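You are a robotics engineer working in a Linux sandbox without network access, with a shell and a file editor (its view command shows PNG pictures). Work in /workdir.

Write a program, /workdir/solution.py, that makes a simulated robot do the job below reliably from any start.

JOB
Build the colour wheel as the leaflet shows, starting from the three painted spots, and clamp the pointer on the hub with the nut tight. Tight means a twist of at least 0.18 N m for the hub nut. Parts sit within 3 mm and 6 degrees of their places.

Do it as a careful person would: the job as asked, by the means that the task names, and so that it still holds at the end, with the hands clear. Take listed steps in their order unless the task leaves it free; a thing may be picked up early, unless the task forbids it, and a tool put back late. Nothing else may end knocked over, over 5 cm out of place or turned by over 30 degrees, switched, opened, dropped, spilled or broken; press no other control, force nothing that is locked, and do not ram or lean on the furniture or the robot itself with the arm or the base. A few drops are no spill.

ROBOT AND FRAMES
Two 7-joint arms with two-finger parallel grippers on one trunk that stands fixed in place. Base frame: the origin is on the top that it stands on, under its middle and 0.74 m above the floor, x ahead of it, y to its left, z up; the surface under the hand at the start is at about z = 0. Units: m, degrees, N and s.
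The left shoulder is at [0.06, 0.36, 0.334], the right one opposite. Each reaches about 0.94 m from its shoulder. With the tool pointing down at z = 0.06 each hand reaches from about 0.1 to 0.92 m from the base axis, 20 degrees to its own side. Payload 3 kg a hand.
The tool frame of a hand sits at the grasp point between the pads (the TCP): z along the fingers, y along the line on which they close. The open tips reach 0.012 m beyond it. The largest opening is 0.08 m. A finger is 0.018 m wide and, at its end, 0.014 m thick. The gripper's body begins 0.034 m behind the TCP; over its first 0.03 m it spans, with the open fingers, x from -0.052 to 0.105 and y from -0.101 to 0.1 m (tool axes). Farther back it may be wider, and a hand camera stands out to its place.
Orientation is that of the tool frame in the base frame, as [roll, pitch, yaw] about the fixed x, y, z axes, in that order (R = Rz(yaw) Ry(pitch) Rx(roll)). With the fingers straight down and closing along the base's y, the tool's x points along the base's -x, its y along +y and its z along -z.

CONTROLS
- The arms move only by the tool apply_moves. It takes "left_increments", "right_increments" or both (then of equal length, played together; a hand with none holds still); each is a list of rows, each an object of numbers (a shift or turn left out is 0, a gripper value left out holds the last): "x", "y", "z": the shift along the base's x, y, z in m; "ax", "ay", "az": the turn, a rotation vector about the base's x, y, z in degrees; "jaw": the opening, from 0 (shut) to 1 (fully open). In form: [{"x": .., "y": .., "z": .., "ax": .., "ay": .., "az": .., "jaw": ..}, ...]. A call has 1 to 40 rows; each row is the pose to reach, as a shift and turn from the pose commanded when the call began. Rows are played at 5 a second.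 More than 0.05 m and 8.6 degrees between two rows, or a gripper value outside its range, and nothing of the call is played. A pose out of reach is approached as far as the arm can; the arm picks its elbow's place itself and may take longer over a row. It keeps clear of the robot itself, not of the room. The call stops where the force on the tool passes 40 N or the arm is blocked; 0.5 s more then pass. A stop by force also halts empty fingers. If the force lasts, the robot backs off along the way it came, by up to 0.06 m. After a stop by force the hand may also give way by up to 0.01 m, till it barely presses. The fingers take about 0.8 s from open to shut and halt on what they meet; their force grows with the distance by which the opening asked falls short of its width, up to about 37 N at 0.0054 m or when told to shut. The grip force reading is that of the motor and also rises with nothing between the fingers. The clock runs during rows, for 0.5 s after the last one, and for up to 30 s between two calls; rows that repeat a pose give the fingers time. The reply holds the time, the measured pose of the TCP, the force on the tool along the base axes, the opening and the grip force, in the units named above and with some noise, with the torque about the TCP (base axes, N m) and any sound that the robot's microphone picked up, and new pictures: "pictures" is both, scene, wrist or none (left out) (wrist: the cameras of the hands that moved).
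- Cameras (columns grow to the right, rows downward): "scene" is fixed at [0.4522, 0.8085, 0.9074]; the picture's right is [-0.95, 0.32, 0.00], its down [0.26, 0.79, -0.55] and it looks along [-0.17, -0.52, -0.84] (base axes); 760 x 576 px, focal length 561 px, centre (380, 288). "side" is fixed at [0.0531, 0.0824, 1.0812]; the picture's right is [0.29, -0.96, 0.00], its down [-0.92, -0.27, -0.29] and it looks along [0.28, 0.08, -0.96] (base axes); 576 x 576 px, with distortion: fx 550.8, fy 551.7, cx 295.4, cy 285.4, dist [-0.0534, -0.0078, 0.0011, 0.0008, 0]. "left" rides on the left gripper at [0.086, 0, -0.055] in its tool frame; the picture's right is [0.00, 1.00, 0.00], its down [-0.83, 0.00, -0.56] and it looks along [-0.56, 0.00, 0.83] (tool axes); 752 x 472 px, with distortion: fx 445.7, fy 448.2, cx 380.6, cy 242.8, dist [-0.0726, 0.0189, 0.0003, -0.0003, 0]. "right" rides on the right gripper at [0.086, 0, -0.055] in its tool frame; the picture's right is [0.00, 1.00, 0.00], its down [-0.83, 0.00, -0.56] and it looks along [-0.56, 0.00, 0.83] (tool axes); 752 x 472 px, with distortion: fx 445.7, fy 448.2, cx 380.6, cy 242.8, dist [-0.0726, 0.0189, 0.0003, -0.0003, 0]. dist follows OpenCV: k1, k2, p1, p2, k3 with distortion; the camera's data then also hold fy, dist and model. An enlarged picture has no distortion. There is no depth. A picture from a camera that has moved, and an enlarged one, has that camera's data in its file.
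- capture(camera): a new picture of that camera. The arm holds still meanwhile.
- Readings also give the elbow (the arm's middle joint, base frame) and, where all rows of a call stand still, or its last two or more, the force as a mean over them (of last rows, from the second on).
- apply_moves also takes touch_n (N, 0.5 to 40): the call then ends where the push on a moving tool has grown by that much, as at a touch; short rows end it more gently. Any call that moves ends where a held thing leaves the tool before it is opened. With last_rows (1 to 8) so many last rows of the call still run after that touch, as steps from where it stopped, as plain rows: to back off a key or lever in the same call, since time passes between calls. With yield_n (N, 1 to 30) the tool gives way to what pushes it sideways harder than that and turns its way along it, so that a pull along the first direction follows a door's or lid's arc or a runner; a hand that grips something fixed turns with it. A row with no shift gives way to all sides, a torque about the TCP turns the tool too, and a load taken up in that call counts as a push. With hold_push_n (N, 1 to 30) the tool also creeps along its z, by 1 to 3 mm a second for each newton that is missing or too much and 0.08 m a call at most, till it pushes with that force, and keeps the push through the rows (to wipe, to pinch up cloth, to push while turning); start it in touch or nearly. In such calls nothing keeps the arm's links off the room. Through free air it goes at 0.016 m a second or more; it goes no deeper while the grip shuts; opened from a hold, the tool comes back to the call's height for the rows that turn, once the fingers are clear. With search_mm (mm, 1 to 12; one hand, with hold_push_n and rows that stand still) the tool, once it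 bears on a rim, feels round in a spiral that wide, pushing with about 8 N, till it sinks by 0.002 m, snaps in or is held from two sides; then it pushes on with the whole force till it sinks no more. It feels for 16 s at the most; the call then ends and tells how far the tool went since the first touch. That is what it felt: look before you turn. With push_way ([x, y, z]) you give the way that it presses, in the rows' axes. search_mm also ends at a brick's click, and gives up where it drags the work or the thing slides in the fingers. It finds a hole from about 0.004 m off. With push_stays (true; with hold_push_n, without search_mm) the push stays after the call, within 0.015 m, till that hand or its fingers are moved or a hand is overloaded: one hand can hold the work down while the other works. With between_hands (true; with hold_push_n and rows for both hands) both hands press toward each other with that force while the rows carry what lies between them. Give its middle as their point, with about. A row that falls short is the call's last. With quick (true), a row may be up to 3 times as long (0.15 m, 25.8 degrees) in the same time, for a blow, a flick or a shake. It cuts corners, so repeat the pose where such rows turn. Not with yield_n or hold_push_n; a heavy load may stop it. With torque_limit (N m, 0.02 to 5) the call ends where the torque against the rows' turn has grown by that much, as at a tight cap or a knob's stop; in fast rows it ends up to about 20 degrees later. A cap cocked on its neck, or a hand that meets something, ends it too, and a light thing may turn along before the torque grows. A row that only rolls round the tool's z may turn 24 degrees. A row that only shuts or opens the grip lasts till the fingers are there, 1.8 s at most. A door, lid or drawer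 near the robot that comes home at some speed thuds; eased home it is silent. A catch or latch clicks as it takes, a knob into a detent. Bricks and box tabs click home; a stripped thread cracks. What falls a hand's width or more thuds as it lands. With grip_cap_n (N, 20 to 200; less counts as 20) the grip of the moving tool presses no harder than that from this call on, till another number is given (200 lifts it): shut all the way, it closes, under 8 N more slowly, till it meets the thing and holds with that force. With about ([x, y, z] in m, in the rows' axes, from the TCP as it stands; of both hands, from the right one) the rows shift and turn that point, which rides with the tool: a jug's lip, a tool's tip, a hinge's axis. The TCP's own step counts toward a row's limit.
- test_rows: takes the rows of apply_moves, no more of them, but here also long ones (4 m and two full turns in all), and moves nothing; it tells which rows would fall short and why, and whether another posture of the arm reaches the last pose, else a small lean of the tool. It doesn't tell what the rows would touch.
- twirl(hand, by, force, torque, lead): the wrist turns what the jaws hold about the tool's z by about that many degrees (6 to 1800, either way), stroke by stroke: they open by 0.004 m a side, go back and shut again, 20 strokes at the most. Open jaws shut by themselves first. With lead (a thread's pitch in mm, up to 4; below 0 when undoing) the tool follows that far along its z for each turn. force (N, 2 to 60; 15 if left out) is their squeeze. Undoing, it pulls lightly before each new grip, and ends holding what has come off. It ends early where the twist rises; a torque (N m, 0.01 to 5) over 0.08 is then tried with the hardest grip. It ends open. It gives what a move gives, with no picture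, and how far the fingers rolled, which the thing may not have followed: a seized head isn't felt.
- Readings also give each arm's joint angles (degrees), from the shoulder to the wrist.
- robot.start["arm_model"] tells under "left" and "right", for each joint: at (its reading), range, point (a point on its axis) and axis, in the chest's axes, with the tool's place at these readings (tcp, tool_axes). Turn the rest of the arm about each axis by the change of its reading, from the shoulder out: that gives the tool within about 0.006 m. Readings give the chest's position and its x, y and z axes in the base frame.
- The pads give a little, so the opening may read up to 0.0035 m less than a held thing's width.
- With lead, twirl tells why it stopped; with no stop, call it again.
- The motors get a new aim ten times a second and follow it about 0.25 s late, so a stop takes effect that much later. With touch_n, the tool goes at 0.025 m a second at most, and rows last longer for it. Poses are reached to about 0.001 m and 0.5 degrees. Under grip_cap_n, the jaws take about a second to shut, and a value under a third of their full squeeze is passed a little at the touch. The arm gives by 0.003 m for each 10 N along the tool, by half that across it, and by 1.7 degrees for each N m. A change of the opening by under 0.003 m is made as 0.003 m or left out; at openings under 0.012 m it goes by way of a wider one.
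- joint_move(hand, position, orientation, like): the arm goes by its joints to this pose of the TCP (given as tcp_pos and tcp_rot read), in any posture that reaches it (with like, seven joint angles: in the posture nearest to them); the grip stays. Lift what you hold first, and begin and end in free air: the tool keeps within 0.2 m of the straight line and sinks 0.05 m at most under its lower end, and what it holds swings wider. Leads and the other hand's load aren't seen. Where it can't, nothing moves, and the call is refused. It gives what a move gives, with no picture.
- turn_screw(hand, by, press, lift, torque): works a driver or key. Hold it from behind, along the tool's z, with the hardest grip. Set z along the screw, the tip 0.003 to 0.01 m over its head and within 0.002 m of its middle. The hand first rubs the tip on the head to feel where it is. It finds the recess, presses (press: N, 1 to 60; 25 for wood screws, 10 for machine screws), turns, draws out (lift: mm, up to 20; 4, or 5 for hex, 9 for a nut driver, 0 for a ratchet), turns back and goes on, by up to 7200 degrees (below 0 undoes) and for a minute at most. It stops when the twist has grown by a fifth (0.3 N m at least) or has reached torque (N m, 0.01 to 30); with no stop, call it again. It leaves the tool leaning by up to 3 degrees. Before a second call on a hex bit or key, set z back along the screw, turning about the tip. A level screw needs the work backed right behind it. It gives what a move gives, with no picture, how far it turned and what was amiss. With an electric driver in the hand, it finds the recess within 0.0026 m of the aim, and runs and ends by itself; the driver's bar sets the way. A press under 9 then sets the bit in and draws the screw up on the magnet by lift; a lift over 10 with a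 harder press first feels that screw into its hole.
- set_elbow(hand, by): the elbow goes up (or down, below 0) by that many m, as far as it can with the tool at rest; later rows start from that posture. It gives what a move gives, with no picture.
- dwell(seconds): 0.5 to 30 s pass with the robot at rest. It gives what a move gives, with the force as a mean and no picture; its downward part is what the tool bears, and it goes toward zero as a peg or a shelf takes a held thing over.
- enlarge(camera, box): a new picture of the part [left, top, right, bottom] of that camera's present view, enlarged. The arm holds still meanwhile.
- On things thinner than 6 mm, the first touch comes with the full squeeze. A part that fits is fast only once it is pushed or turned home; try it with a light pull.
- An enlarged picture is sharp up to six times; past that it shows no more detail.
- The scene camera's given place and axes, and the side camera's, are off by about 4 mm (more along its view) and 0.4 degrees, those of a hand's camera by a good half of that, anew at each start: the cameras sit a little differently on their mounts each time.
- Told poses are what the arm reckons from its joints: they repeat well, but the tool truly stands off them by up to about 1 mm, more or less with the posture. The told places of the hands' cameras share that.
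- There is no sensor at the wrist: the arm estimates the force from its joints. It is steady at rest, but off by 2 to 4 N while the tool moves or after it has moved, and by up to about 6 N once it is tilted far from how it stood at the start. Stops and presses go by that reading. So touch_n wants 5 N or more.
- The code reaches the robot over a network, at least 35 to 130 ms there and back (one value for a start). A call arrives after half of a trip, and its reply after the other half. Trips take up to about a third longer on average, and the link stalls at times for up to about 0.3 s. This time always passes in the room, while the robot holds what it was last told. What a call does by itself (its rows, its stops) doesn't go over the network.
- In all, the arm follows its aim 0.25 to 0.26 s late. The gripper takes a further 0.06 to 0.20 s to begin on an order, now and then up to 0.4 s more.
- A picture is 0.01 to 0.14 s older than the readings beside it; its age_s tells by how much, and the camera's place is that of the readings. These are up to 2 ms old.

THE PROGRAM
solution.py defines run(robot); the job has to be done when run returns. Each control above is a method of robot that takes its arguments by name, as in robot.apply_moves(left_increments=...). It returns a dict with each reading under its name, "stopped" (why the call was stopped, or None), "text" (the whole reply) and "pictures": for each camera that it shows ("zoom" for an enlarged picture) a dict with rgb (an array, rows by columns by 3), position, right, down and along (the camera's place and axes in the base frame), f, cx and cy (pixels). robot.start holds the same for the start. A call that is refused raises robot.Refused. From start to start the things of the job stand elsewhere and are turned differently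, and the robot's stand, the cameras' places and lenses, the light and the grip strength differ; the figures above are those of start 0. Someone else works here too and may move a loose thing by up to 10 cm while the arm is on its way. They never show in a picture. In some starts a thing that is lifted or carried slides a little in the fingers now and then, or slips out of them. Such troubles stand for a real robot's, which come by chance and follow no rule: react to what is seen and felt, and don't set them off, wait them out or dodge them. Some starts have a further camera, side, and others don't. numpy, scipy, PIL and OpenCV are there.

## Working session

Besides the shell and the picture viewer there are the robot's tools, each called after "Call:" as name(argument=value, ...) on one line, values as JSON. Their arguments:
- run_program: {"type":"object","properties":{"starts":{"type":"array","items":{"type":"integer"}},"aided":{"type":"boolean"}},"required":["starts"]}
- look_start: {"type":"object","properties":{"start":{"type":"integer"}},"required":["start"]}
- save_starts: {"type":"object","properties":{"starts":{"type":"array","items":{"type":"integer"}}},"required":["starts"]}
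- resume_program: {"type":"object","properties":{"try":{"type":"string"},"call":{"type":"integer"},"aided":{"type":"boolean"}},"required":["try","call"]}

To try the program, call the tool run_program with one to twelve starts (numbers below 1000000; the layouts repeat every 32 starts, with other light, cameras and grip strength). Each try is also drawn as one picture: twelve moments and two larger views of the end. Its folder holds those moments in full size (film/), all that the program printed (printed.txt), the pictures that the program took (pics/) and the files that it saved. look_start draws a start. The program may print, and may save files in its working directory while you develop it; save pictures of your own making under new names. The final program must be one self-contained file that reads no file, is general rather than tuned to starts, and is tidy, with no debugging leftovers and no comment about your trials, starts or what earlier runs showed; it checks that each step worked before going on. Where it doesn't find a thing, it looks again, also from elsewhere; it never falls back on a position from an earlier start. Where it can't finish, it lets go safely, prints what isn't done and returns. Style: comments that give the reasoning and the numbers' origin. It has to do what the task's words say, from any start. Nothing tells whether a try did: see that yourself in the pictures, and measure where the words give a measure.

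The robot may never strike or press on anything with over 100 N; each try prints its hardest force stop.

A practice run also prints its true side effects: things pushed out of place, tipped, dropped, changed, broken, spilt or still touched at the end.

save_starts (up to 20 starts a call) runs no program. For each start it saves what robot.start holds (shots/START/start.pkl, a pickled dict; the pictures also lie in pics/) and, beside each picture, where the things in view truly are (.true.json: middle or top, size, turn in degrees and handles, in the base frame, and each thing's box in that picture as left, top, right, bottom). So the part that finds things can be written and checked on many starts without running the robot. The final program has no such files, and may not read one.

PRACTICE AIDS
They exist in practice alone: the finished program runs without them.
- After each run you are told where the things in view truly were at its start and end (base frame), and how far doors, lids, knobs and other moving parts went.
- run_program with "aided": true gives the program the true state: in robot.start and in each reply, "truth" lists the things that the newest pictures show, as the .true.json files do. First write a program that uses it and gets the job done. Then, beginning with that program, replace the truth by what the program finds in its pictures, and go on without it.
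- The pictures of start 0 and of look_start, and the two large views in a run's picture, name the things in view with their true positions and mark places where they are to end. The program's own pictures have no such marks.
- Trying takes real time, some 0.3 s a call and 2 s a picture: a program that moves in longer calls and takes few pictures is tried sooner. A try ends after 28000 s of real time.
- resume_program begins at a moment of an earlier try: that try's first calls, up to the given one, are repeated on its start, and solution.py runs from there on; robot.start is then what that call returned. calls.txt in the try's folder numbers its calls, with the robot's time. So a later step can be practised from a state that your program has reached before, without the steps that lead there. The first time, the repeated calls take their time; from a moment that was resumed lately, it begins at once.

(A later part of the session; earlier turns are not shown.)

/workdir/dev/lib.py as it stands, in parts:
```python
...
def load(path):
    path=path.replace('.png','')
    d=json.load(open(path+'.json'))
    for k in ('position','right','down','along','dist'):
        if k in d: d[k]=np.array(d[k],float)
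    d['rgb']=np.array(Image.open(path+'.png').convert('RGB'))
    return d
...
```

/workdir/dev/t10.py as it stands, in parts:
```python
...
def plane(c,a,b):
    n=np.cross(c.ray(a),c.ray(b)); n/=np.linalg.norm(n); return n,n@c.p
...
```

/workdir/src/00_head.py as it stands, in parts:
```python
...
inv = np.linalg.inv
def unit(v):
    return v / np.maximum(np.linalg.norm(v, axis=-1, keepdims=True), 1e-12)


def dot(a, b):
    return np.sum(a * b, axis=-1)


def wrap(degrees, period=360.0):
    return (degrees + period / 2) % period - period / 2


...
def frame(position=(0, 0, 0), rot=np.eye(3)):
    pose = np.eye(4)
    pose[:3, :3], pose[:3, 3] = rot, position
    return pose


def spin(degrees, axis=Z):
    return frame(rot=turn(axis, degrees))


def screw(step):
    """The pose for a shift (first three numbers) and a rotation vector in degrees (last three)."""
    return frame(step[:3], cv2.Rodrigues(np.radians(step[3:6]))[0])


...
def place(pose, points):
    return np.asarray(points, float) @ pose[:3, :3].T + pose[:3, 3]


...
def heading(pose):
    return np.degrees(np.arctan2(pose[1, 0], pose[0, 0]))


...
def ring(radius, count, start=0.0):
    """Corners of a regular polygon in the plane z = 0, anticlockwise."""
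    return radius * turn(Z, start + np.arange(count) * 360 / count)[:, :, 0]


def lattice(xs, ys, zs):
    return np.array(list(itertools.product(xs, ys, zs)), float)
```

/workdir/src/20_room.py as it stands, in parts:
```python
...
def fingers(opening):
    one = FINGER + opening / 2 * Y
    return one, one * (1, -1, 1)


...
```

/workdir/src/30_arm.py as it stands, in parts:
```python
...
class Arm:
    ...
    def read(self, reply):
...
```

Call:
run_program(starts=[8,23,25,26,1,13,20,10], aided=true)

```text
start 8: the program ran to its end; ended at 65 s after 34 calls; force stops 0; side effects: none; picture: runs/013_start8/film.png
truly, at the start (base frame, m): colour wheel disc middle [0.272, 0.208, 0.028], turned 90.0 degrees; primrose tint tile middle [0.265, -0.189, 0.011], turned -90.0 degrees; peach tint tile middle [0.379, -0.086, 0.011], turned 124.0 degrees; rose tint tile middle [0.345, 0.497, 0.011], turned -90.0 degrees; lilac tint tile middle [0.146, -0.087, 0.011], turned -150.0 degrees; sky tint tile middle [0.256, -0.034, 0.011], turned -153.0 degrees; mint tint tile middle [0.265, 0.405, 0.011], turned -90.0 degrees; yellow hue tile middle [0.197, 0.4, 0.011], turned 81.0 degrees; yellow orange hue tile middle [0.225, 0.511, 0.011], turned 164.0 degrees; orange hue tile middle [0.423, 0.001, 0.011], turned 156.0 degrees; red orange hue tile middle [0.308, 0.599, 0.011], turned -170.0 degrees; red hue tile middle [0.345, -0.005, 0.011], turned -90.0 degrees; red violet hue tile middle [0.345, 0.405, 0.011], turned -90.0 degrees; violet hue tile middle [0.39, -0.18, 0.011], turned -165.0 degrees; blue violet hue tile middle [0.132, 0.497, 0.01], turned 134.0 degrees; blue hue tile middle [0.184, -0.224, 0.011], turned 101.0 degrees
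truly, at the end (base frame, m): colour wheel disc middle [0.272, 0.208, 0.028], turned 90.0 degrees; primrose tint tile middle [0.265, -0.189, 0.011], turned -90.0 degrees; peach tint tile middle [0.379, -0.086, 0.011], turned 124.0 degrees; rose tint tile middle [0.345, 0.497, 0.011], turned -90.0 degrees; lilac tint tile middle [0.146, -0.087, 0.011], turned -150.0 degrees; sky tint tile middle [0.256, -0.034, 0.011], turned -153.0 degrees; mint tint tile middle [0.265, 0.405, 0.011], turned -90.0 degrees; yellow hue tile middle [0.197, 0.4, 0.011], turned 81.0 degrees; yellow orange hue tile middle [0.225, 0.511, 0.011], turned 164.0 degrees; orange hue tile middle [0.423, 0.001, 0.011], turned 156.0 degrees; red orange hue tile middle [0.308, 0.599, 0.011], turned -170.0 degrees; red hue tile middle [0.345, -0.005, 0.011], turned -90.0 degrees; red violet hue tile middle [0.345, 0.405, 0.011], turned -90.0 degrees; violet hue tile middle [0.39, -0.18, 0.011], turned -165.0 degrees; blue violet hue tile middle [0.132, 0.497, 0.01], turned 134.0 degrees; blue hue tile middle [0.184, -0.224, 0.011], turned 101.0 degrees
disc left None [20, -15, 3, 151, 14, 76, 16] None 0.0
disc left None [20, -15, 3, 151, 14, 76, 16] None 0.0
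disc left None [20, -15, 3, 151, 14, 76, 16] None 0.0
close right None [68, 19, 2, 114, 0, 56, 0] None 2.0

start 23: the program ran to its end; ended at 88 s after 43 calls; force stops 0; side effects: none; picture: runs/013_start23/film.png
truly, at the start (base frame, m): colour wheel disc middle [0.305, 0.2, 0.028], turned -90.0 degrees; primrose tint tile middle [0.3, -0.246, 0.01], turned -89.0 degrees; peach tint tile middle [0.32, -0.172, 0.011], turned -158.0 degrees; rose tint tile middle [0.345, 0.497, 0.011], turned -90.0 degrees; lilac tint tile middle [0.185, -0.097, 0.011], turned -90.0 degrees; sky tint tile middle [0.265, -0.005, 0.011], turned -90.0 degrees; mint tint tile middle [0.274, 0.419, 0.011], turned -180.0 degrees; yellow hue tile middle [0.182, 0.38, 0.011], turned -1.0 degrees; yellow orange hue tile middle [0.265, 0.497, 0.011], turned -90.0 degrees; orange hue tile middle [0.343, -0.086, 0.011], turned -165.0 degrees; red orange hue tile middle [0.256, 0.609, 0.011], turned 118.0 degrees; red hue tile middle [0.345, -0.005, 0.011], turned -90.0 degrees; red violet hue tile middle [0.345, 0.405, 0.011], turned -90.0 degrees; violet hue tile middle [0.406, -0.216, 0.011], turned 178.0 degrees; blue violet hue tile middle [0.185, 0.497, 0.011], turned -90.0 degrees; blue hue tile middle [0.204, -0.232, 0.011], turned -108.0 degrees
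truly, at the end (base frame, m): colour wheel disc middle [0.305, 0.2, 0.028], turned -90.0 degrees; primrose tint tile middle [0.3, -0.246, 0.01], turned -89.0 degrees; peach tint tile middle [0.32, -0.172, 0.011], turned -158.0 degrees; rose tint tile middle [0.345, 0.497, 0.011], turned -90.0 degrees; lilac tint tile middle [0.185, -0.097, 0.011], turned -90.0 degrees; sky tint tile middle [0.265, -0.005, 0.011], turned -90.0 degrees; mint tint tile middle [0.274, 0.419, 0.011], turned -180.0 degrees; yellow hue tile middle [0.182, 0.38, 0.011], turned -1.0 degrees; yellow orange hue tile middle [0.265, 0.497, 0.011], turned -90.0 degrees; orange hue tile middle [0.343, -0.086, 0.011], turned -165.0 degrees; red orange hue tile middle [0.256, 0.609, 0.011], turned 118.0 degrees; red hue tile middle [0.345, -0.005, 0.011], turned -90.0 degrees; red violet hue tile middle [0.345, 0.405, 0.011], turned -90.0 degrees; violet hue tile middle [0.406, -0.216, 0.011], turned 178.0 degrees; blue violet hue tile middle [0.185, 0.497, 0.011], turned -90.0 degrees; blue hue tile middle [0.204, -0.232, 0.011], turned -108.0 degrees
refused it found no way there; nothing moved
disc left None [24, -7, 5, 142, 5, 79, 6] None 0.1

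start 25: the program ran to its end; ended at 90 s after 41 calls; force stops 0; side effects: none; picture: runs/013_start25/film.png
truly, at the start (base frame, m): colour wheel disc middle [0.355, 0.2, 0.028], turned -90.0 degrees; primrose tint tile middle [0.213, -0.096, 0.011], turned -18.0 degrees; peach tint tile middle [0.298, -0.126, 0.011], turned 3.0 degrees; rose tint tile middle [0.395, 0.497, 0.011], turned -90.0 degrees; lilac tint tile middle [0.42, 0.009, 0.011], turned 78.0 degrees; sky tint tile middle [0.315, -0.005, 0.011], turned -90.0 degrees; mint tint tile middle [0.315, 0.405, 0.011], turned -90.0 degrees; yellow hue tile middle [0.182, 0.379, 0.01], turned 180.0 degrees; yellow orange hue tile middle [0.315, 0.497, 0.011], turned -90.0 degrees; orange hue tile middle [0.497, -0.153, 0.011], turned -83.0 degrees; red orange hue tile middle [0.184, 0.457, 0.01], turned -165.0 degrees; red hue tile middle [0.41, -0.088, 0.011], turned -92.0 degrees; red violet hue tile middle [0.395, 0.405, 0.011], turned -90.0 degrees; violet hue tile middle [0.453, -0.234, 0.011], turned 95.0 degrees; blue violet hue tile middle [0.388, 0.59, 0.011], turned 13.0 degrees; blue hue tile middle [0.182, -0.206, 0.01], turned 64.0 degrees
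truly, at the end (base frame, m): colour wheel disc middle [0.355, 0.2, 0.028], turned -90.0 degrees; primrose tint tile middle [0.213, -0.096, 0.011], turned -18.0 degrees; peach tint tile middle [0.298, -0.126, 0.011], turned 3.0 degrees; rose tint tile middle [0.395, 0.497, 0.011], turned -90.0 degrees; lilac tint tile middle [0.42, 0.009, 0.011], turned 78.0 degrees; sky tint tile middle [0.315, -0.005, 0.011], turned -90.0 degrees; mint tint tile middle [0.315, 0.405, 0.011], turned -90.0 degrees; yellow hue tile middle [0.182, 0.379, 0.01], turned 180.0 degrees; yellow orange hue tile middle [0.315, 0.497, 0.011], turned -90.0 degrees; orange hue tile middle [0.497, -0.153, 0.011], turned -83.0 degrees; red orange hue tile middle [0.184, 0.457, 0.01], turned -165.0 degrees; red hue tile middle [0.41, -0.088, 0.011], turned -92.0 degrees; red violet hue tile middle [0.395, 0.405, 0.011], turned -90.0 degrees; violet hue tile middle [0.453, -0.234, 0.011], turned 95.0 degrees; blue violet hue tile middle [0.388, 0.59, 0.011], turned 13.0 degrees; blue hue tile middle [0.182, -0.206, 0.01], turned 64.0 degrees
close right None [63, 24, -2, 108, -7, 55, -44] None 2.5

start 26: the program ran to its end; ended at 64 s after 32 calls; force stops 0; side effects: none; picture: runs/013_start26/film.png
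truly, at the start (base frame, m): colour wheel disc middle [0.312, 0.298, 0.028], turned -1.0 degrees; primrose tint tile middle [0.336, -0.077, 0.011], turned -124.0 degrees; peach tint tile middle [0.413, 0.006, 0.011], turned 95.0 degrees; rose tint tile middle [0.497, 0.72, 0.011], turned 113.0 degrees; lilac tint tile middle [0.311, 0.018, 0.011], turned -139.0 degrees; sky tint tile middle [0.315, 0.095, 0.011], turned -90.0 degrees; mint tint tile middle [0.304, 0.49, 0.011], turned -91.0 degrees; yellow hue tile middle [0.362, 0.51, 0.011], turned 84.0 degrees; yellow orange hue tile middle [0.209, 0.507, 0.011], turned -153.0 degrees; orange hue tile middle [0.481, 0.093, 0.011], turned 81.0 degrees; red orange hue tile middle [0.315, 0.689, 0.011], turned -90.0 degrees; red hue tile middle [0.38, 0.113, 0.011], turned 176.0 degrees; red violet hue tile middle [0.422, 0.505, 0.011], turned -91.0 degrees; violet hue tile middle [0.457, -0.136, 0.011], turned -19.0 degrees; blue violet hue tile middle [0.39, 0.602, 0.011], turned -130.0 degrees; blue green hue tile middle [0.182, 0.604, 0.01], turned 25.0 degrees
truly, at the end (base frame, m): colour wheel disc middle [0.312, 0.298, 0.028], turned -1.0 degrees; primrose tint tile middle [0.336, -0.077, 0.011], turned -124.0 degrees; peach tint tile middle [0.413, 0.006, 0.011], turned 95.0 degrees; rose tint tile middle [0.497, 0.72, 0.011], turned 113.0 degrees; lilac tint tile middle [0.311, 0.018, 0.011], turned -139.0 degrees; sky tint tile middle [0.315, 0.095, 0.011], turned -90.0 degrees; mint tint tile middle [0.304, 0.49, 0.011], turned -91.0 degrees; yellow hue tile middle [0.362, 0.51, 0.011], turned 84.0 degrees; yellow orange hue tile middle [0.209, 0.507, 0.011], turned -153.0 degrees; orange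 hue tile middle [0.481, 0.093, 0.011], turned 81.0 degrees; red orange hue tile middle [0.315, 0.689, 0.011], turned -90.0 degrees; red hue tile middle [0.38, 0.113, 0.011], turned 176.0 degrees; red violet hue tile middle [0.422, 0.505, 0.011], turned -91.0 degrees; violet hue tile middle [0.457, -0.136, 0.011], turned -19.0 degrees; blue violet hue tile middle [0.39, 0.602, 0.011], turned -130.0 degrees; blue green hue tile middle [0.182, 0.604, 0.01], turned 25.0 degrees
disc left None [6, -12, 2, 148, 6, 78, 6] None 0.0
disc left None [6, -12, 2, 148, 6, 78, 6] None 0.0
disc left None [6, -12, 2, 148, 6, 78, 6] None 0.0
close left None [12, -45, 0, 163, 0, 62, 12] None 3.1
disc right None [55, 39, 4, 79, 32, 72, 65] None 0.0

start 1: the program ran to its end; ended at 76 s after 39 calls; force stops 0; side effects: none; picture: runs/013_start1/film.png
truly, at the start (base frame, m): colour wheel disc middle [0.355, 0.3, 0.028], turned -90.0 degrees; primrose tint tile middle [0.325, -0.148, 0.01], turned 75.0 degrees; peach tint tile middle [0.395, 0.003, 0.011], turned -90.0 degrees; rose tint tile middle [0.406, 0.627, 0.011], turned 151.0 degrees; lilac tint tile middle [0.206, -0.007, 0.011], turned -94.0 degrees; sky tint tile middle [0.363, 0.071, 0.011], turned -4.0 degrees; mint tint tile middle [0.376, 0.482, 0.011], turned 177.0 degrees; yellow hue tile middle [0.179, 0.503, 0.009], turned -5.0 degrees; yellow orange hue tile middle [0.285, 0.492, 0.011], turned 173.0 degrees; orange hue tile middle [0.315, 0.003, 0.011], turned -90.0 degrees; red orange hue tile middle [0.315, 0.689, 0.011], turned -90.0 degrees; red hue tile middle [0.471, -0.008, 0.011], turned -167.0 degrees; red violet hue tile middle [0.495, 0.728, 0.011], turned -18.0 degrees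; violet hue tile middle [0.395, -0.089, 0.011], turned -90.0 degrees; blue violet hue tile middle [0.194, 0.591, 0.011], turned 130.0 degrees; blue hue tile middle [0.213, -0.128, 0.011], turned 96.0 degrees
truly, at the end (base frame, m): colour wheel disc middle [0.355, 0.3, 0.028], turned -90.0 degrees; primrose tint tile middle [0.325, -0.148, 0.01], turned 75.0 degrees; peach tint tile middle [0.395, 0.003, 0.011], turned -90.0 degrees; rose tint tile middle [0.406, 0.627, 0.011], turned 151.0 degrees; lilac tint tile middle [0.206, -0.007, 0.011], turned -94.0 degrees; sky tint tile middle [0.363, 0.071, 0.011], turned -4.0 degrees; mint tint tile middle [0.376, 0.482, 0.011], turned 177.0 degrees; yellow hue tile middle [0.179, 0.503, 0.009], turned -5.0 degrees; yellow orange hue tile middle [0.285, 0.492, 0.011], turned 173.0 degrees; orange hue tile middle [0.315, 0.003, 0.011], turned -90.0 degrees; red orange hue tile middle [0.315, 0.689, 0.011], turned -90.0 degrees; red hue tile middle [0.471, -0.008, 0.011], turned -167.0 degrees; red violet hue tile middle [0.495, 0.728, 0.011], turned -18.0 degrees; violet hue tile middle [0.395, -0.089, 0.011], turned -90.0 degrees; blue violet hue tile middle [0.194, 0.591, 0.011], turned 130.0 degrees; blue hue tile middle [0.213, -0.128, 0.011], turned 96.0 degrees
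refused it found no way there; nothing moved
disc left None [15, -5, 0, 140, -3, 79, -4] None 0.1
disc right None [53, 45, 3, 70, 32, 77, 64] None 0.0

start 13: the program ran to its end; ended at 99 s after 44 calls; force stops 0; side effects: none; picture: runs/013_start13/film.png
truly, at the start (base frame, m): colour wheel disc middle [0.355, 0.2, 0.028], turned -90.0 degrees; primrose tint tile middle [0.207, -0.237, 0.011], turned 33.0 degrees; peach tint tile middle [0.418, -0.162, 0.011], turned -152.0 degrees; rose tint tile middle [0.395, 0.497, 0.011], turned -90.0 degrees; lilac tint tile middle [0.178, -0.106, 0.009], turned -95.0 degrees; sky tint tile middle [0.315, -0.005, 0.011], turned -90.0 degrees; mint tint tile middle [0.184, 0.596, 0.009], turned 89.0 degrees; yellow hue tile middle [0.235, 0.405, 0.011], turned -90.0 degrees; yellow orange hue tile middle [0.5, 0.609, 0.011], turned 168.0 degrees; orange hue tile middle [0.306, -0.12, 0.011], turned 4.0 degrees; red orange hue tile middle [0.315, 0.589, 0.011], turned -90.0 degrees; red hue tile middle [0.395, -0.005, 0.011], turned -90.0 degrees; red violet hue tile middle [0.395, 0.405, 0.011], turned -90.0 degrees; violet hue tile middle [0.501, -0.133, 0.011], turned 175.0 degrees; blue violet hue tile middle [0.235, 0.497, 0.011], turned -90.0 degrees; blue hue tile middle [0.377, -0.248, 0.009], turned 1.0 degrees
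truly, at the end (base frame, m): colour wheel disc middle [0.355, 0.2, 0.028], turned -90.0 degrees; primrose tint tile middle [0.207, -0.237, 0.011], turned 33.0 degrees; peach tint tile middle [0.418, -0.162, 0.011], turned -152.0 degrees; rose tint tile middle [0.395, 0.497, 0.011], turned -90.0 degrees; lilac tint tile middle [0.178, -0.106, 0.009], turned -95.0 degrees; sky tint tile middle [0.315, -0.005, 0.011], turned -90.0 degrees; mint tint tile middle [0.184, 0.596, 0.009], turned 89.0 degrees; yellow hue tile middle [0.235, 0.405, 0.011], turned -90.0 degrees; yellow orange hue tile middle [0.5, 0.609, 0.011], turned 168.0 degrees; orange hue tile middle [0.306, -0.12, 0.011], turned 4.0 degrees; red orange hue tile middle [0.315, 0.589, 0.011], turned -90.0 degrees; red hue tile middle [0.395, -0.005, 0.011], turned -90.0 degrees; red violet hue tile middle [0.395, 0.405, 0.011], turned -90.0 degrees; violet hue tile middle [0.501, -0.133, 0.011], turned 175.0 degrees; blue violet hue tile middle [0.235, 0.497, 0.011], turned -90.0 degrees; blue hue tile middle [0.377, -0.248, 0.009], turned 1.0 degrees

start 20: the program ran to its end; ended at 74 s after 46 calls; force stops 0; side effects: none; picture: runs/013_start20/film.png
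truly, at the start (base frame, m): colour wheel disc middle [0.305, 0.3, 0.028], turned -90.0 degrees; primrose tint tile middle [0.265, -0.089, 0.011], turned -90.0 degrees; peach tint tile middle [0.362, 0.072, 0.011], turned 154.0 degrees; rose tint tile middle [0.363, 0.573, 0.011], turned 19.0 degrees; lilac tint tile middle [0.142, 0.024, 0.011], turned -122.0 degrees; sky tint tile middle [0.367, -0.137, 0.011], turned 64.0 degrees; mint tint tile middle [0.281, 0.502, 0.011], turned -152.0 degrees; yellow hue tile middle [0.167, 0.499, 0.011], turned -62.0 degrees; yellow orange hue tile middle [0.265, 0.597, 0.011], turned -90.0 degrees; orange hue tile middle [0.248, 0.03, 0.011], turned -41.0 degrees; red orange hue tile middle [0.265, 0.689, 0.011], turned -90.0 degrees; red hue tile middle [0.464, -0.053, 0.011], turned -51.0 degrees; red violet hue tile middle [0.178, 0.695, 0.011], turned 13.0 degrees; violet hue tile middle [0.351, -0.022, 0.011], turned -114.0 degrees; blue violet hue tile middle [0.338, 0.681, 0.011], turned 75.0 degrees; blue hue tile middle [0.169, -0.109, 0.011], turned -117.0 degrees
truly, at the end (base frame, m): colour wheel disc middle [0.305, 0.3, 0.028], turned -90.0 degrees; primrose tint tile middle [0.265, -0.089, 0.011], turned -90.0 degrees; peach tint tile middle [0.362, 0.072, 0.011], turned 154.0 degrees; rose tint tile middle [0.363, 0.573, 0.011], turned 19.0 degrees; lilac tint tile middle [0.142, 0.024, 0.011], turned -122.0 degrees; sky tint tile middle [0.367, -0.137, 0.011], turned 64.0 degrees; mint tint tile middle [0.281, 0.502, 0.011], turned -152.0 degrees; yellow hue tile middle [0.167, 0.499, 0.011], turned -62.0 degrees; yellow orange hue tile middle [0.265, 0.597, 0.011], turned -90.0 degrees; orange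 hue tile middle [0.248, 0.03, 0.011], turned -41.0 degrees; red orange hue tile middle [0.265, 0.689, 0.011], turned -90.0 degrees; red hue tile middle [0.464, -0.053, 0.011], turned -51.0 degrees; red violet hue tile middle [0.178, 0.695, 0.011], turned 13.0 degrees; violet hue tile middle [0.351, -0.022, 0.011], turned -114.0 degrees; blue violet hue tile middle [0.338, 0.681, 0.011], turned 75.0 degrees; blue hue tile middle [0.169, -0.109, 0.011], turned -117.0 degrees
disc left None [7, -14, 2, 150, 5, 78, 6] None 0.0
disc left None [7, -14, 2, 150, 5, 78, 6] None 0.0
disc left None [7, -14, 2, 150, 5, 78, 6] None 0.0
disc right None [57, 39, 2, 80, 34, 72, 65] None 0.0
refused it found no way there; nothing moved
refused it found no way there; nothing moved
refused it found no way there; nothing moved
refused it found no way there; nothing moved
refused it found no way there; nothing moved

start 10: the program ran to its end; ended at 103 s after 45 calls; force stops 0; side effects: none; picture: runs/013_start10/film.png
truly, at the start (base frame, m): colour wheel disc middle [0.355, 0.2, 0.028], turned -90.0 degrees; primrose tint tile middle [0.332, -0.236, 0.011], turned -103.0 degrees; peach tint tile middle [0.517, -0.141, 0.011], turned -78.0 degrees; rose tint tile middle [0.395, 0.497, 0.011], turned -90.0 degrees; lilac tint tile middle [0.224, -0.106, 0.011], turned 32.0 degrees; sky tint tile middle [0.475, -0.015, 0.011], turned 144.0 degrees; mint tint tile middle [0.315, 0.405, 0.011], turned -90.0 degrees; yellow hue tile middle [0.235, 0.405, 0.011], turned -90.0 degrees; yellow orange hue tile middle [0.315, 0.497, 0.011], turned -90.0 degrees; orange hue tile middle [0.365, -0.093, 0.011], turned 176.0 degrees; red orange hue tile middle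 [0.315, 0.589, 0.011], turned -90.0 degrees; red hue tile middle [0.328, -0.016, 0.011], turned -8.0 degrees; red violet hue tile middle [0.395, 0.405, 0.011], turned -90.0 degrees; violet hue tile middle [0.452, -0.221, 0.011], turned -157.0 degrees; blue violet hue tile middle [0.235, 0.497, 0.011], turned -90.0 degrees; blue hue tile middle [0.185, -0.249, 0.01], turned -165.0 degrees
truly, at the end (base frame, m): colour wheel disc middle [0.355, 0.2, 0.028], turned -90.0 degrees; primrose tint tile middle [0.332, -0.236, 0.011], turned -103.0 degrees; peach tint tile middle [0.517, -0.141, 0.011], turned -78.0 degrees; rose tint tile middle [0.395, 0.497, 0.011], turned -90.0 degrees; lilac tint tile middle [0.224, -0.106, 0.011], turned 32.0 degrees; sky tint tile middle [0.475, -0.015, 0.011], turned 144.0 degrees; mint tint tile middle [0.315, 0.405, 0.011], turned -90.0 degrees; yellow hue tile middle [0.235, 0.405, 0.011], turned -90.0 degrees; yellow orange hue tile middle [0.315, 0.497, 0.011], turned -90.0 degrees; orange hue tile middle [0.365, -0.093, 0.011], turned 176.0 degrees; red orange hue tile middle [0.315, 0.589, 0.011], turned -90.0 degrees; red hue tile middle [0.328, -0.016, 0.011], turned -8.0 degrees; red violet hue tile middle [0.395, 0.405, 0.011], turned -90.0 degrees; violet hue tile middle [0.452, -0.221, 0.011], turned -157.0 degrees; blue violet hue tile middle [0.235, 0.497, 0.011], turned -90.0 degrees; blue hue tile middle [0.185, -0.249, 0.01], turned -165.0 degrees
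close right None [-4, 18, 36, 144, 153, -24, -22] None 1.8
```

```bash
cd /workdir && cat > src/40_parts.py <<'E'
# ---------------------------------------------------------------------------- the parts

class Shape:
    """A flat part: an outline (anticlockwise, in the plane of its top face) and a thickness."""

    def __init__(self, outline, thickness, samples):
        self.top = np.c_[np.array(outline, float)[:, :2], np.zeros(len(outline))]
        self.thickness = thickness
        self.corners = np.r_[self.top, self.top - thickness * Z]
        sides = np.roll(self.top, -1, 0) - self.top
        shares = (np.arange(samples) + 1.0) / (samples + 1)
        # Points along the top edges, each with the outward direction of its side.
        self.edge = (self.top[:, None] + shares[:, None] * sides[:, None]).reshape(-1, 3)
        self.outward = np.repeat(unit(np.cross(sides, Z)), samples, 0)


def trapezium(depth, long, short):
    """A tile, with x pointing to its long side, which faces outwards on the disc."""
    outline = [(depth, -long), (depth, long), (-depth, short), (-depth, -short)]
    return Shape(np.array(outline) / 2, 0.013, 14)


HUE = trapezium(0.042, 0.064, 0.0415)
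TINT = trapezium(0.031, 0.065, 0.0295)
POINTER = Shape([(0.08, -0.0015), (0.08, 0.0015), (0.02, 0.013), (-0.02, 0.013),
                 (-0.08, 0.0015), (-0.08, -0.0015), (-0.02, -0.013), (0.02, -0.013)], 0.008, 10)
NUT = Shape(ring(0.014, 12, 15), 0.016, 3)

# The disc's frame lies in the plane of the ribs' tops, with x towards the yellow spot.
DISC_RADIUS = 0.144
FLOOR, MAT = -0.0042, -0.0132  # heights of the pockets' floor and of the mat
RIB = 0.003                    # width of a rib
BOSS, STUD = (0.012, 0.0128), (0.004, 0.0348)  # radius and top
# The two rings of pockets: number of sides, and distances of the inner and outer rib's middle.
RINGS = {HUE: (12, 0.0837, 0.1295), TINT: (6, 0.0269, 0.0618)}


def rib_points():
    """Points along the middle of all ribs, away from the junctions, and directions across them."""
    points, across = [], []
    for sides, inner, outer in RINGS.values():
        half = np.pi / sides
        for out, corner in zip(ring(1, sides), ring(1, sides, 180 / sides)):
            for reach, count in ((outer, 7), (inner, 5)):
                for share in np.linspace(-0.7, 0.7, count):
                    points.append(reach * (out + share * np.tan(half) * np.cross(Z, out)))
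                    across.append(out)
            for share in np.linspace(0.2, 0.8, 6):
                points.append((inner + share * (outer - inner)) / np.cos(half) * corner)
                across.append(np.cross(Z, corner))
    return np.array(points), np.array(across)


RIB_POINTS, RIB_ACROSS = rib_points()


E
cat > src/50_view.py <<'E'
# ---------------------------------------------------------------------------- pictures

class View:
    """One picture of a hand camera."""

    def __init__(self, arm, picture):
        self.arm, self.tool = arm, arm.pose
        axes = np.array([picture[key] for key in ("right", "down", "along")], float).T
        self.told = frame(picture["position"], Rotation.from_matrix(axes).as_matrix())
        self.focal = np.array([picture["f"], picture.get("fy", picture["f"])], float)
        self.centre = np.array([picture["cx"], picture["cy"]], float)
        self.lens = np.array(picture.get("dist", np.zeros(5)), float)
        self.rgb = picture["rgb"].astype(np.float32)
        self.size = np.array(self.rgb.shape[1::-1])
        self.fingers = [place(self.tool, finger) for finger in fingers(arm.opening + 0.001)]

    @property
    def pose(self):
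        return self.told @ screw(self.arm.mount)

    def project(self, points, pose=None):
        local = place(inv(self.pose if pose is None else pose), points)
        x, y = np.moveaxis(local[..., :2] / np.maximum(local[..., 2:], 1e-3), -1, 0)
        k1, k2, p1, p2, k3 = self.lens
        r = np.minimum(x * x + y * y, 1.6)  # the lens model folds back far outside the picture
        gain = 1 + r * (k1 + r * (k2 + r * k3))
        bent = [x * gain + 2 * p1 * x * y + p2 * (r + 2 * x * x),
                y * gain + 2 * p2 * x * y + p1 * (r + 2 * y * y)]
        return np.clip(np.stack(bent, -1) * self.focal + self.centre, -1e4, 1e4)

    def ground(self, pixels, height):
        """Where the rays through some pixels meet a level plane."""
        flat = (np.array(pixels, float).reshape(-1, 1, 2) - self.centre) / self.focal
        flat = cv2.undistortPoints(flat, np.eye(3), self.lens).reshape(-1, 2)
        rays, eye = np.c_[flat, np.ones(len(flat))] @ self.pose[:3, :3].T, self.pose[:3, 3]
        return eye + rays * (height - eye[2]) / np.minimum(rays[:, 2:], -1e-3)

    def sample(self, pixels, image=None):
        image = self.rgb if image is None else image
        grid = pixels.reshape(len(pixels), -1, 2).astype(np.float32)
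        return cv2.remap(image, grid, None, cv2.INTER_LINEAR).reshape(pixels.shape[:-1] + image.shape[2:])

    def outline(self, corners):
        """A mask of the pixels that a convex body covers."""
        hull = cv2.convexHull(np.round(self.project(corners)).astype(np.int32))
        return cv2.fillConvexPoly(np.zeros(self.rgb.shape[:2], np.uint8), hull, 1)

    def unhidden(self, bodies=()):
        """A mask that is 1 off the picture's border, the fingers and the given bodies."""
        hidden = np.pad(np.zeros(self.size[::-1] - 2, np.uint8), 1, constant_values=1)
        for corners in [*self.fingers, *bodies]:
            hidden |= self.outline(corners)
        return 1.0 - cv2.dilate(hidden, np.ones((7, 7))).astype(np.float32)

    def slopes(self, points, across, along, reach):
        """Colour slopes on short lines that cross an edge at the given points.

        Returns the points' pixels, the lines' directions, the offsets along them (pixels),
        the slopes (points x offsets x colours) and the colours themselves.
        """
        pixels = self.project(points)
        tangent = unit(self.project(points + 1e-3 * along) - pixels)
        normal = tangent[:, ::-1] * (1, -1)
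        normal *= np.sign(dot(normal, self.project(points + 1e-3 * across) - pixels))[:, None]
        offsets = np.arange(-int(2 * reach) - 8, int(2 * reach) + 9) / 2
        grid = (pixels[:, None, None] + offsets[:, None, None] * normal[:, None, None]
                + np.linspace(-2, 2, 5)[:, None] * tangent[:, None, None])
        colours = self.sample(grid).mean(2)
        return pixels, normal, offsets, ndimage.gaussian_filter1d(colours, 1.6, 1, order=1) * 2, colours

    def pixel_size(self, point):
        return np.linalg.norm(point - self.told[:3, 3]) / self.focal[0]


def peaks(score, offsets, reach):
    """The offset of each row's best score within reach, between samples, and that score."""
    best = np.where(np.abs(offsets) <= reach, score, -1).argmax(1).clip(1, len(offsets) - 2)
    before, top, after = (score[np.arange(len(score)), best + k] for k in (-1, 0, 1))
    is_peak = (top >= before) & (top >= after)
    between = (after - before) / np.maximum(2 * (2 * top - before - after), 1e-9)
    return offsets[best] + 0.5 * np.clip(between, -0.5, 0.5), np.where(is_peak, top, 0)


@dataclass
class Matches:
    """Model points whose edges were found in a picture, at these pixels, along these normals."""
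    view: View
    points: np.ndarray
    pixels: np.ndarray
    normals: np.ndarray
    sought: int  # how many points should have been visible

    def misses(self, pose, camera=None):
        return dot(self.view.project(place(pose, self.points), camera) - self.pixels, self.normals)


def match_ribs(view, disc, reach, unhidden):
    """A rib's top is a light band between two shadows: a rise and a fall one rib width apart."""
    points, across = place(disc, RIB_POINTS), RIB_ACROSS @ disc[:3, :3].T
    flanks = [points - across * RIB / 2, points + across * RIB / 2]
    visible = np.all([view.sample(view.project(p)[:, None], unhidden)[:, 0] > 0.99 for p in flanks], 0)
    if not visible.any():
        return Matches(view, *np.zeros((3, 0, 3)), 0)
    reach = max(reach / view.pixel_size(disc[:3, 3]), 1.5)
    strength = []
    for flank, sign in zip(flanks, (1, -1)):
        _, normals, offsets, slopes, colours = view.slopes(
            flank[visible], across[visible], np.cross(disc[:3, 2], across[visible]), reach)
        strength.append(np.maximum(sign * slopes.mean(2) / (colours.mean(2) + 8), 0))
    offset, score = peaks(np.sqrt(strength[0] * strength[1]), offsets, reach)
    found = score > 0.012
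    pixels = view.project(points[visible]) + offset[:, None] * normals
    return Matches(view, RIB_POINTS[visible][found], pixels[found], normals[found], visible.sum())


def solve(misses, spread, start=None, noise=0.5):
    """Robust least squares, each unknown held near zero by its spread.

    misses(unknowns) gives distances in pixels, which scatter by noise; larger ones count less.
    """
    spread = np.array(spread, float)
    x = np.zeros(len(spread)) if start is None else start / spread
    for scale in (4, 2, 1, 1):
        miss = misses(x * spread) / noise
        slope = np.stack([(misses((x + 0.01 * e) * spread) / noise - miss) / 0.01
                          for e in np.eye(len(x))], 1)
        weighted = slope.T / (1 + (miss / (2 * scale)) ** 2)
        x = x - np.linalg.solve(weighted @ slope + np.eye(len(x)), weighted @ miss + x)
    return x * spread


def rib_template(yaw, size, step):
    """The disc's ribs from above, drawn as thin lines, with zero mean."""
    image = np.zeros((size, size), np.float32)
    along = np.cross(Z, RIB_ACROSS) * 0.004
    for ends in place(spin(yaw), np.stack([RIB_POINTS - along, RIB_POINTS + along], 1)):
        cv2.line(image, *map(tuple, np.round(ends[:, 1::-1] / step + size // 2).astype(int).tolist()), 1.0)
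    image = cv2.GaussianBlur(image, (0, 0), 1.2)
    return image - cv2.GaussianBlur(image, (0, 0), 4)


def search_disc(view, height):
    """The rough pose of the disc, up to turns of 60 degrees, where its rib pattern fits best."""
    step, size = 0.002, 151
    middle = view.ground(view.centre, height)[0]
    span = np.arange(-170, 171) * step
    pixels = view.project(middle + lattice(span, span, [0]).reshape(len(span), len(span), 3))
    light = np.log(cv2.GaussianBlur(view.rgb.mean(2), (0, 0), 0.8) + 8)
    ridges = light - cv2.GaussianBlur(light, (0, 0), 0.003 / view.pixel_size(middle))
    ridges = view.sample(pixels, np.clip(ridges, -0.08, 0.08) * view.unhidden())
    best = None
    for yaw in np.arange(0, 60, 2.0):
        score = cv2.matchTemplate(ridges, rib_template(yaw, size, step), cv2.TM_CCORR)
        spot = np.unravel_index(score.argmax(), score.shape)
        if best is None or score[spot] > best[0]:
            best = score[spot], frame(middle + (*span[np.add(spot, size // 2)], 0)) @ spin(yaw)
    return best[1]


def fit_disc(view, guess, spread, reaches):
    unhidden, step = view.unhidden(), np.zeros(6)
    for reach in reaches:
        found = match_ribs(view, guess @ screw(step), reach, unhidden)
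        step = solve(lambda s: found.misses(guess @ screw(s)), spread, step)
    pose = guess @ screw(step)
    return pose, found


E
cat > dev/off.py <<'E'
"""offline helpers: load the sources and logged views"""
import glob, pickle, types, sys, time
import numpy as np
from PIL import Image
np.set_printoptions(precision=2,suppress=True,linewidth=200)
for _p in sorted(glob.glob('/workdir/src/[0-9][0-9]_*.py')): exec(compile(open(_p).read(),_p,'exec'))
class Fake:
    def __init__(s,side): s.side=side; s.mount=np.zeros(6); s.white=np.zeros(3); s.load=None
def views(run):
    log=pickle.load(open(f'/workdir/runs/{run}/log.pkl','rb')); arms={k:Fake(k) for k in('left','right')}; out=[]; T={}
    for e in log:
        a=arms[e['side']]; a.pose=e['pose']; a.opening=e['opening']; a.load=e.get('load'); v=View(a,e['pic']); v.tag=e['tag']; v.entry=e; out.append(v)
        for t in e.get('truth') or []: T[t['name']]=t
    return arms,out,T
SURVEYS=[p.split('/')[-1] for p in sorted(glob.glob('/workdir/runs/013_*'))]
def save(p,im): Image.fromarray(np.clip(im,0,255).astype(np.uint8)).save(p)
def montage(p,ims,cols,sc=1):
    ims=[cv2.resize(np.clip(i,0,255).astype(np.uint8),None,fx=sc,fy=sc,interpolation=cv2.INTER_AREA) for i in ims]
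    h=max(i.shape[0] for i in ims); w=max(i.shape[1] for i in ims); M=np.zeros((-(-len(ims)//cols)*h,cols*w,3),np.uint8)
    for k,i in enumerate(ims): M[k//cols*h:k//cols*h+i.shape[0],k%cols*w:k%cols*w+i.shape[1]]=i if i.ndim==3 else i[...,None]
    save(p,M)
E
cat > dev/v1.py <<'E'
exec(open('/workdir/dev/off.py').read())
cal={}
for run in SURVEYS:
    arms,V,T=views(run); D=T['colour wheel disc']
    t=time.time(); g=search_disc(V[0],0.017); t=time.time()-t
    print(run,'search',(g[:2,3]-D['centre'][:2])*1000,round(wrap(heading(g)-D['yaw']-90,60),1),round(t,2),len(T))
    for side,a in arms.items():
        vs=[v for v in V if v.arm is a and v.tag in('disc','first','survey','leaflet')]
        F=[fit_disc(v,g,(.004,.004,.004,.5,.5,2),(0.005,0.003,0.0015)) for v in vs]
        keep=[i for i,(p,f) in enumerate(F) if len(f.points)>60]
        M=[F[i][1] for i in keep]
        def misses(x):
            return np.concatenate([m.misses(frame(x[12+3*k:15+3*k])@g@screw(x[:6]),m.view.told@screw(x[6:12])) for k,m in enumerate(M)])
        x=solve(misses,[.005,.005,.005,.1,.1,2]+[.003]*3+[.3]*3+[.0003]*(3*len(M)))
        a.mount=x[6:12]; p=g@screw(x[:6]); r=misses(x)
        print('  ',side,'n',[len(m.points) for m in M],'disc',(p[:3,3]-(*D['centre'][:2],0.0172))*1000,x[3:5],round(wrap(heading(p)-D['yaw']-90,60),2),'mount',x[6:9]*1000,x[9:12],'px',round(np.median(abs(r))*1.48,2),'fk',np.sqrt((x[12:].reshape(-1,3)**2).mean(0))*1000)
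        cal[run,side]=(a.mount,p)
pickle.dump(cal,open('/workdir/dev/cal.pkl','wb'))
print(list(T)); print(T.get('pointer'),T.get('wheel nut'))
E
python3 dev/v1.py
```

```text
013_start1 search [ 7.27 -3.57] 0.0 0.16 16
   left n [90, 127, 70, 302, 306] disc [  2.04  -1.08 -13.43] [-0.07  0.13] -0.58 mount [ 2.29 -3.71 14.03] [-0.   -0.27  0.57] px 0.19 fk [2.04 1.63 0.57]
   right n [109, 102, 109] disc [ 4.11 -3.51  1.73] [0.65 0.76] -0.06 mount [-3.91  4.6  -1.89] [0.9  0.57 0.72] px 1.85 fk [0.37 0.47 0.47]
013_start10 search [ 4.72 -6.48] 0.0 0.16 16
   left n [79, 127, 85, 199, 100, 309] disc [ 2.47 -2.84 -3.68] [0.04 0.01] -0.28 mount [ 1.72 -0.67  7.52] [-0.05 -0.07  0.28] px 0.22 fk [2.2  1.15 1.37]
   right n [116, 139, 74, 81, 128, 312] disc [ 1.53 -1.02 -0.39] [-0.03  0.02] -0.16 mount [0.25 0.81 0.45] [-0.04  0.09  0.1 ] px 0.2 fk [1.86 2.4  0.5 ]
013_start13 search [10.08 -5.84] 2.0 0.15 16
   left n [89, 92, 86, 87, 125, 185] disc [ 8.32 -4.32 -6.52] [0.2  0.11] 1.8 mount [-0.12 -2.68  3.89] [-0.34 -0.01 -0.48] px 1.04 fk [1.44 0.81 1.86]
   right n [79, 90, 95, 79] disc [ 7.88 -4.36 -2.06] [-0.22  0.09] -1.05 mount [-1.65  1.54  6.5 ] [0.36 0.51 1.81] px 1.06 fk [1.68 1.18 0.92]
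013_start20 search [11.63 -4.93] 0.0 0.15 16
   left n [83, 61, 88] disc [ 6.91 -3.77  0.57] [ 0.04 -0.11] -0.09 mount [-0.5   1.76  0.36] [0.92 0.34 0.23] px 0.77 fk [0.05 0.08 0.39]
   right n [89, 101, 82] disc [10.04 -5.55 -2.62] [ 0.1  -0.42] -0.32 mount [-1.57 -4.28  1.36] [-0.78  0.57  0.18] px 1.66 fk [0.23 0.49 0.52]
013_start23 search [ 9.54 -6.49] 0.0 0.2 16
   left n [73, 83, 77, 81] disc [ 9.12 -5.88  3.49] [0.09 0.38] 0.41 mount [ 0.58  2.55 -2.61] [ 0.4  -0.13 -0.05] px 0.41 fk [0.09 0.16 0.31]
   right n [103, 126, 114, 118] disc [ 8.76 -6.28  0.74] [0.18 0.24] -1.22 mount [-0.04 -1.04  0.28] [ 0.03 -0.21  0.64] px 1.41 fk [0.22 0.22 0.65]
013_start25 search [ 9.77 -6.8 ] 0.0 0.15 16
   left n [97, 85, 121, 81, 89] disc [ 8.54 -6.17 -0.  ] [0.06 0.35] -0.48 mount [-1.53  1.41  2.59] [0.23 0.18 0.2 ] px 0.57 fk [0.37 0.44 0.3 ]
   right n [80, 83, 77, 115] disc [ 7.76 -4.46  5.23] [-0.13  0.6 ] 0.95 mount [ 1.62  5.97 -1.54] [ 0.97 -0.44 -0.91] px 0.89 fk [1.02 1.11 1.26]
013_start26 search [-9.2  -4.68] 1.0 0.15 17
   left n [125, 119] disc [-8.47 -2.55 -0.92] [-0.02  0.02] 1.1 mount [-0.88 -0.32 -0.22] [-0.16  0.23  0.04] px 0.69 fk [0.01 0.09 0.26]
   right n [306] disc [-2.44 -3.56  3.2 ] [0.03 0.02] 0.16 mount [ 2.42 -0.11  1.31] [ 0.21 -0.07 -0.1 ] px 0.22 fk [0.02 0.   0.01]
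013_start8 search [ 4.86 -9.72] 0.0 0.16 16
   left n [80, 324] disc [-0.47 -3.28  4.56] [0.25 0.46] -2.09 mount [-1.55  2.06  1.14] [0.48 0.21 2.54] px 0.17 fk [2.32 0.94 0.64]
   right n [324, 69, 250] disc [ 1.06 -5.35  9.44] [ 0.17 -0.2 ] 0.57 mount [-3.97 -0.82 -8.38] [-0.43  0.11 -0.34] px 0.16 fk [0.97 0.64 0.4 ]
['colour wheel disc', 'primrose tint tile', 'peach tint tile', 'rose tint tile', 'lilac tint tile', 'sky tint tile', 'mint tint tile', 'yellow hue tile', 'yellow orange hue tile', 'orange hue tile', 'red orange hue tile', 'red hue tile', 'red violet hue tile', 'violet hue tile', 'blue violet hue tile', 'blue hue tile']
None None
```

```bash
cd /workdir && cat > dev/v2.py <<'E'
exec(open('/workdir/dev/off.py').read())
ims=[]
for run in SURVEYS[:2]+SURVEYS[4:6]:
    arms,V,T=views(run); D=T['colour wheel disc']
    v=V[0]; span=np.arange(-160,161)*0.001
    c=np.array([*D['centre'][:2],0.0172])
    px=v.project(c+lattice(span,span,[0]).reshape(321,321,3)); im=cv2.resize(v.sample(px),None,fx=1.45,fy=1.45,interpolation=cv2.INTER_CUBIC)
    ims.append(im*1.3)
montage('view/a.png',ims,4)
E
python3 dev/v2.py
```

```text
(no output)
```

View /workdir/view/a.png

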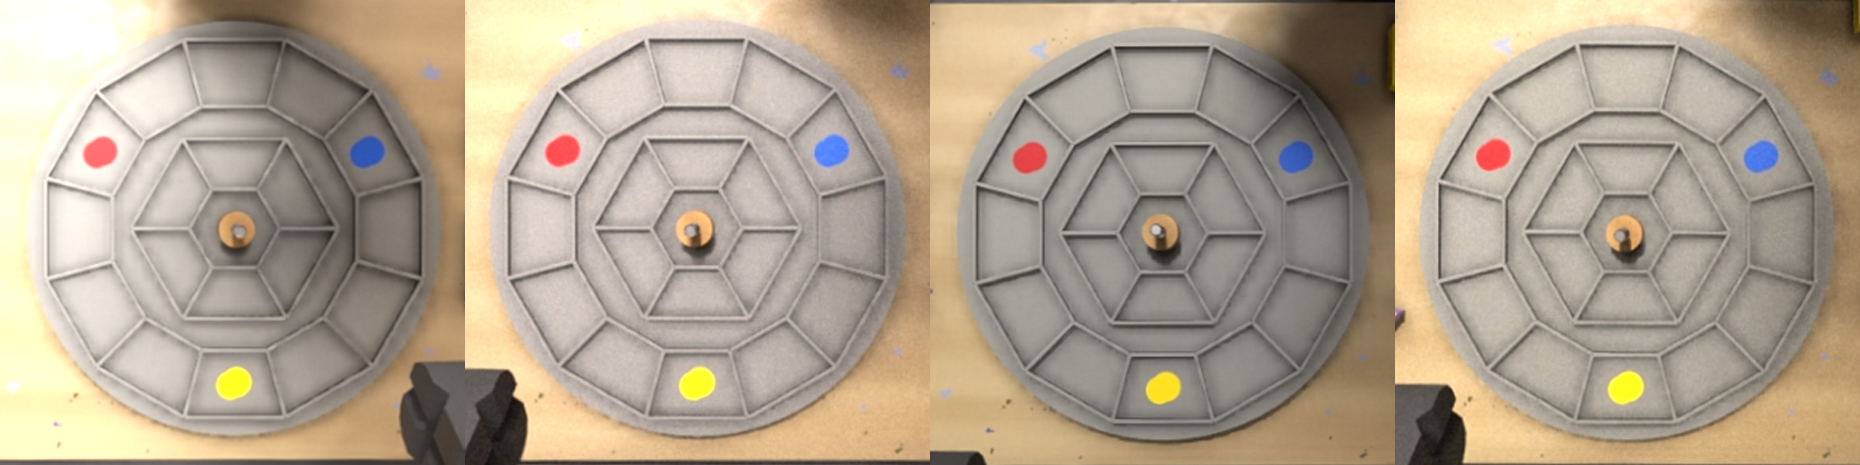

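```bash
cd /workdir && python3 - <<'E'
p='src/50_view.py'; s=open(p).read()
a=s.index('    light = np.log(cv2.GaussianBlur(view.rgb.mean(2)'); b=s.index('    best = None\n    for yaw in np.arange(0, 60')
s=s[:a]+'''    edges = np.minimum(ndimage.gaussian_gradient_magnitude(np.log(view.rgb.mean(2) + 8), 1.0), 0.05)
    edges = view.sample(pixels, cv2.GaussianBlur(edges, (0, 0), 1.5) * view.unhidden())
'''+s[b:]
s=s.replace("cv2.matchTemplate(ridges,","cv2.matchTemplate(edges,").replace("return image - cv2.GaussianBlur(image, (0, 0), 4)","return image - cv2.GaussianBlur(image, (0, 0), 6)")
open(p,'w').write(s)
E
sed -i 's/^print(list(T)).*//' dev/v1.py; python3 dev/v1.py
```

```text
013_start1 search [-0.73  0.43] 0.0 0.17 16
   left n [321, 127, 130, 324, 303, 306, 179] disc [0.16 0.55 1.11] [-0.05  0.12] 0.06 mount [-0.28  2.74  0.7 ] [-0.03 -0.09 -0.02] px 0.14 fk [0.24 0.38 0.35]
   right n [147, 129, 324, 299, 306] disc [-0.98 -0.19  0.81] [-0.04  0.06] -0.03 mount [1.14 1.36 5.8 ] [ 0.24 -0.17 -0.  ] px 0.14 fk [0.2  0.33 0.07]
013_start10 search [-1.28  1.52] 0.0 0.16 16
   left n [317, 127, 128, 324, 297, 308, 309, 173] disc [0.03 0.01 0.76] [0.04 0.04] -0.07 mount [-0.47  2.93  4.33] [-0.1   0.02  0.08] px 0.14 fk [0.23 0.21 0.43]
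   right n [116, 139, 324, 299, 303, 312] disc [-0.    0.88  1.03] [0.04 0.05] 0.04 mount [ 0.59  2.08 -1.31] [-0.06  0.09 -0.11] px 0.17 fk [0.23 0.38 0.13]
013_start13 search [4.08 2.16] 0.0 0.16 16
   left n [316, 136, 139, 324, 305, 315, 317, 185] disc [0.63 0.45 1.96] [0.01 0.06] 0.05 mount [ 1.48  0.72 -7.05] [ 0.09 -0.11  0.61] px 0.13 fk [0.56 0.68 0.35]
   right n [106, 137, 324, 293, 306, 309] disc [0.66 0.27 1.45] [0.09 0.01] -0.06 mount [-0.55 -0.83  4.34] [-0.14 -0.05 -0.32] px 0.15 fk [0.12 0.46 0.14]
013_start20 search [ 3.63 -0.93] 0.0 0.15 16
   left n [308, 158, 126, 322, 180] disc [0.27 0.26 1.19] [-0.08 -0.03] -0.03 mount [-0.33 -0.12  1.68] [0.07 0.04 0.13] px 0.16 fk [0.17 0.3  0.38]
   right n [112, 157, 323, 295, 308] disc [ 0.47 -1.66  0.56] [-0.07  0.06] -0.09 mount [1.51 2.06 2.19] [0.09 0.12 0.24] px 0.15 fk [0.25 0.39 0.1 ]
013_start23 search [3.54 1.51] 0.0 0.16 16
   left n [314, 156, 134, 324, 314, 315, 180] disc [-0.95  0.05  0.84] [-0.04  0.1 ] 0.04 mount [0.58 0.49 0.16] [ 0.22 -0.11  0.08] px 0.14 fk [0.17 0.28 0.34]
   right n [107, 150, 324, 294, 312, 311] disc [-0.38 -1.31  1.34] [0.03 0.02] -0.01 mount [ 0.37 -0.89  0.5 ] [ 0.04 -0.28  0.29] px 0.14 fk [0.36 0.49 0.18]
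013_start25 search [1.77 1.2 ] 0.0 0.17 16
   left n [322, 125, 129, 324, 294, 305, 311, 180] disc [-0.41 -0.81  0.75] [0.   0.05] -0.13 mount [-1.47  0.6   2.44] [ 0.09  0.11 -0.2 ] px 0.14 fk [0.1  0.23 0.38]
   right n [109, 133, 323, 293, 308, 312] disc [ 0.8  -0.57  0.9 ] [-0.03  0.03] -0.0 mount [ 1.45 -0.85  4.48] [-0.43 -0.09 -0.32] px 0.15 fk [0.13 0.42 0.09]
013_start26 search [ 2.8  -4.68] -1.0 0.17 17
   left n [315, 161, 130, 324, 176] disc [ 0.82 -2.65  0.71] [-0.09  0.01] 0.17 mount [-0.94  1.21 -1.4 ] [ 0.08  0.2  -0.16] px 0.14 fk [0.18 0.5  0.38]
   right n [150, 316, 297, 306] disc [ 0.32  0.65 -0.13] [-0.04 -0.01] 0.23 mount [-2.18  1.24  5.87] [ 0.22 -0.02 -0.19] px 0.17 fk [0.2  0.32 0.14]
013_start8 search [-1.14 -1.72] 0.0 0.17 16
   left n [310, 142, 123, 324, 176] disc [ 0.34 -2.3   1.52] [-0.03 -0.01] 0.35 mount [0.52 1.68 3.71] [-0.23 -0.17  0.1 ] px 0.12 fk [0.33 0.59 0.4 ]
   right n [109, 163, 324, 294, 301, 306] disc [-0.26 -0.77  0.33] [0.05 0.12] 0.34 mount [0.07 0.23 1.43] [-0.1   0.15 -0.08] px 0.15 fk [0.22 0.35 0.28]
```

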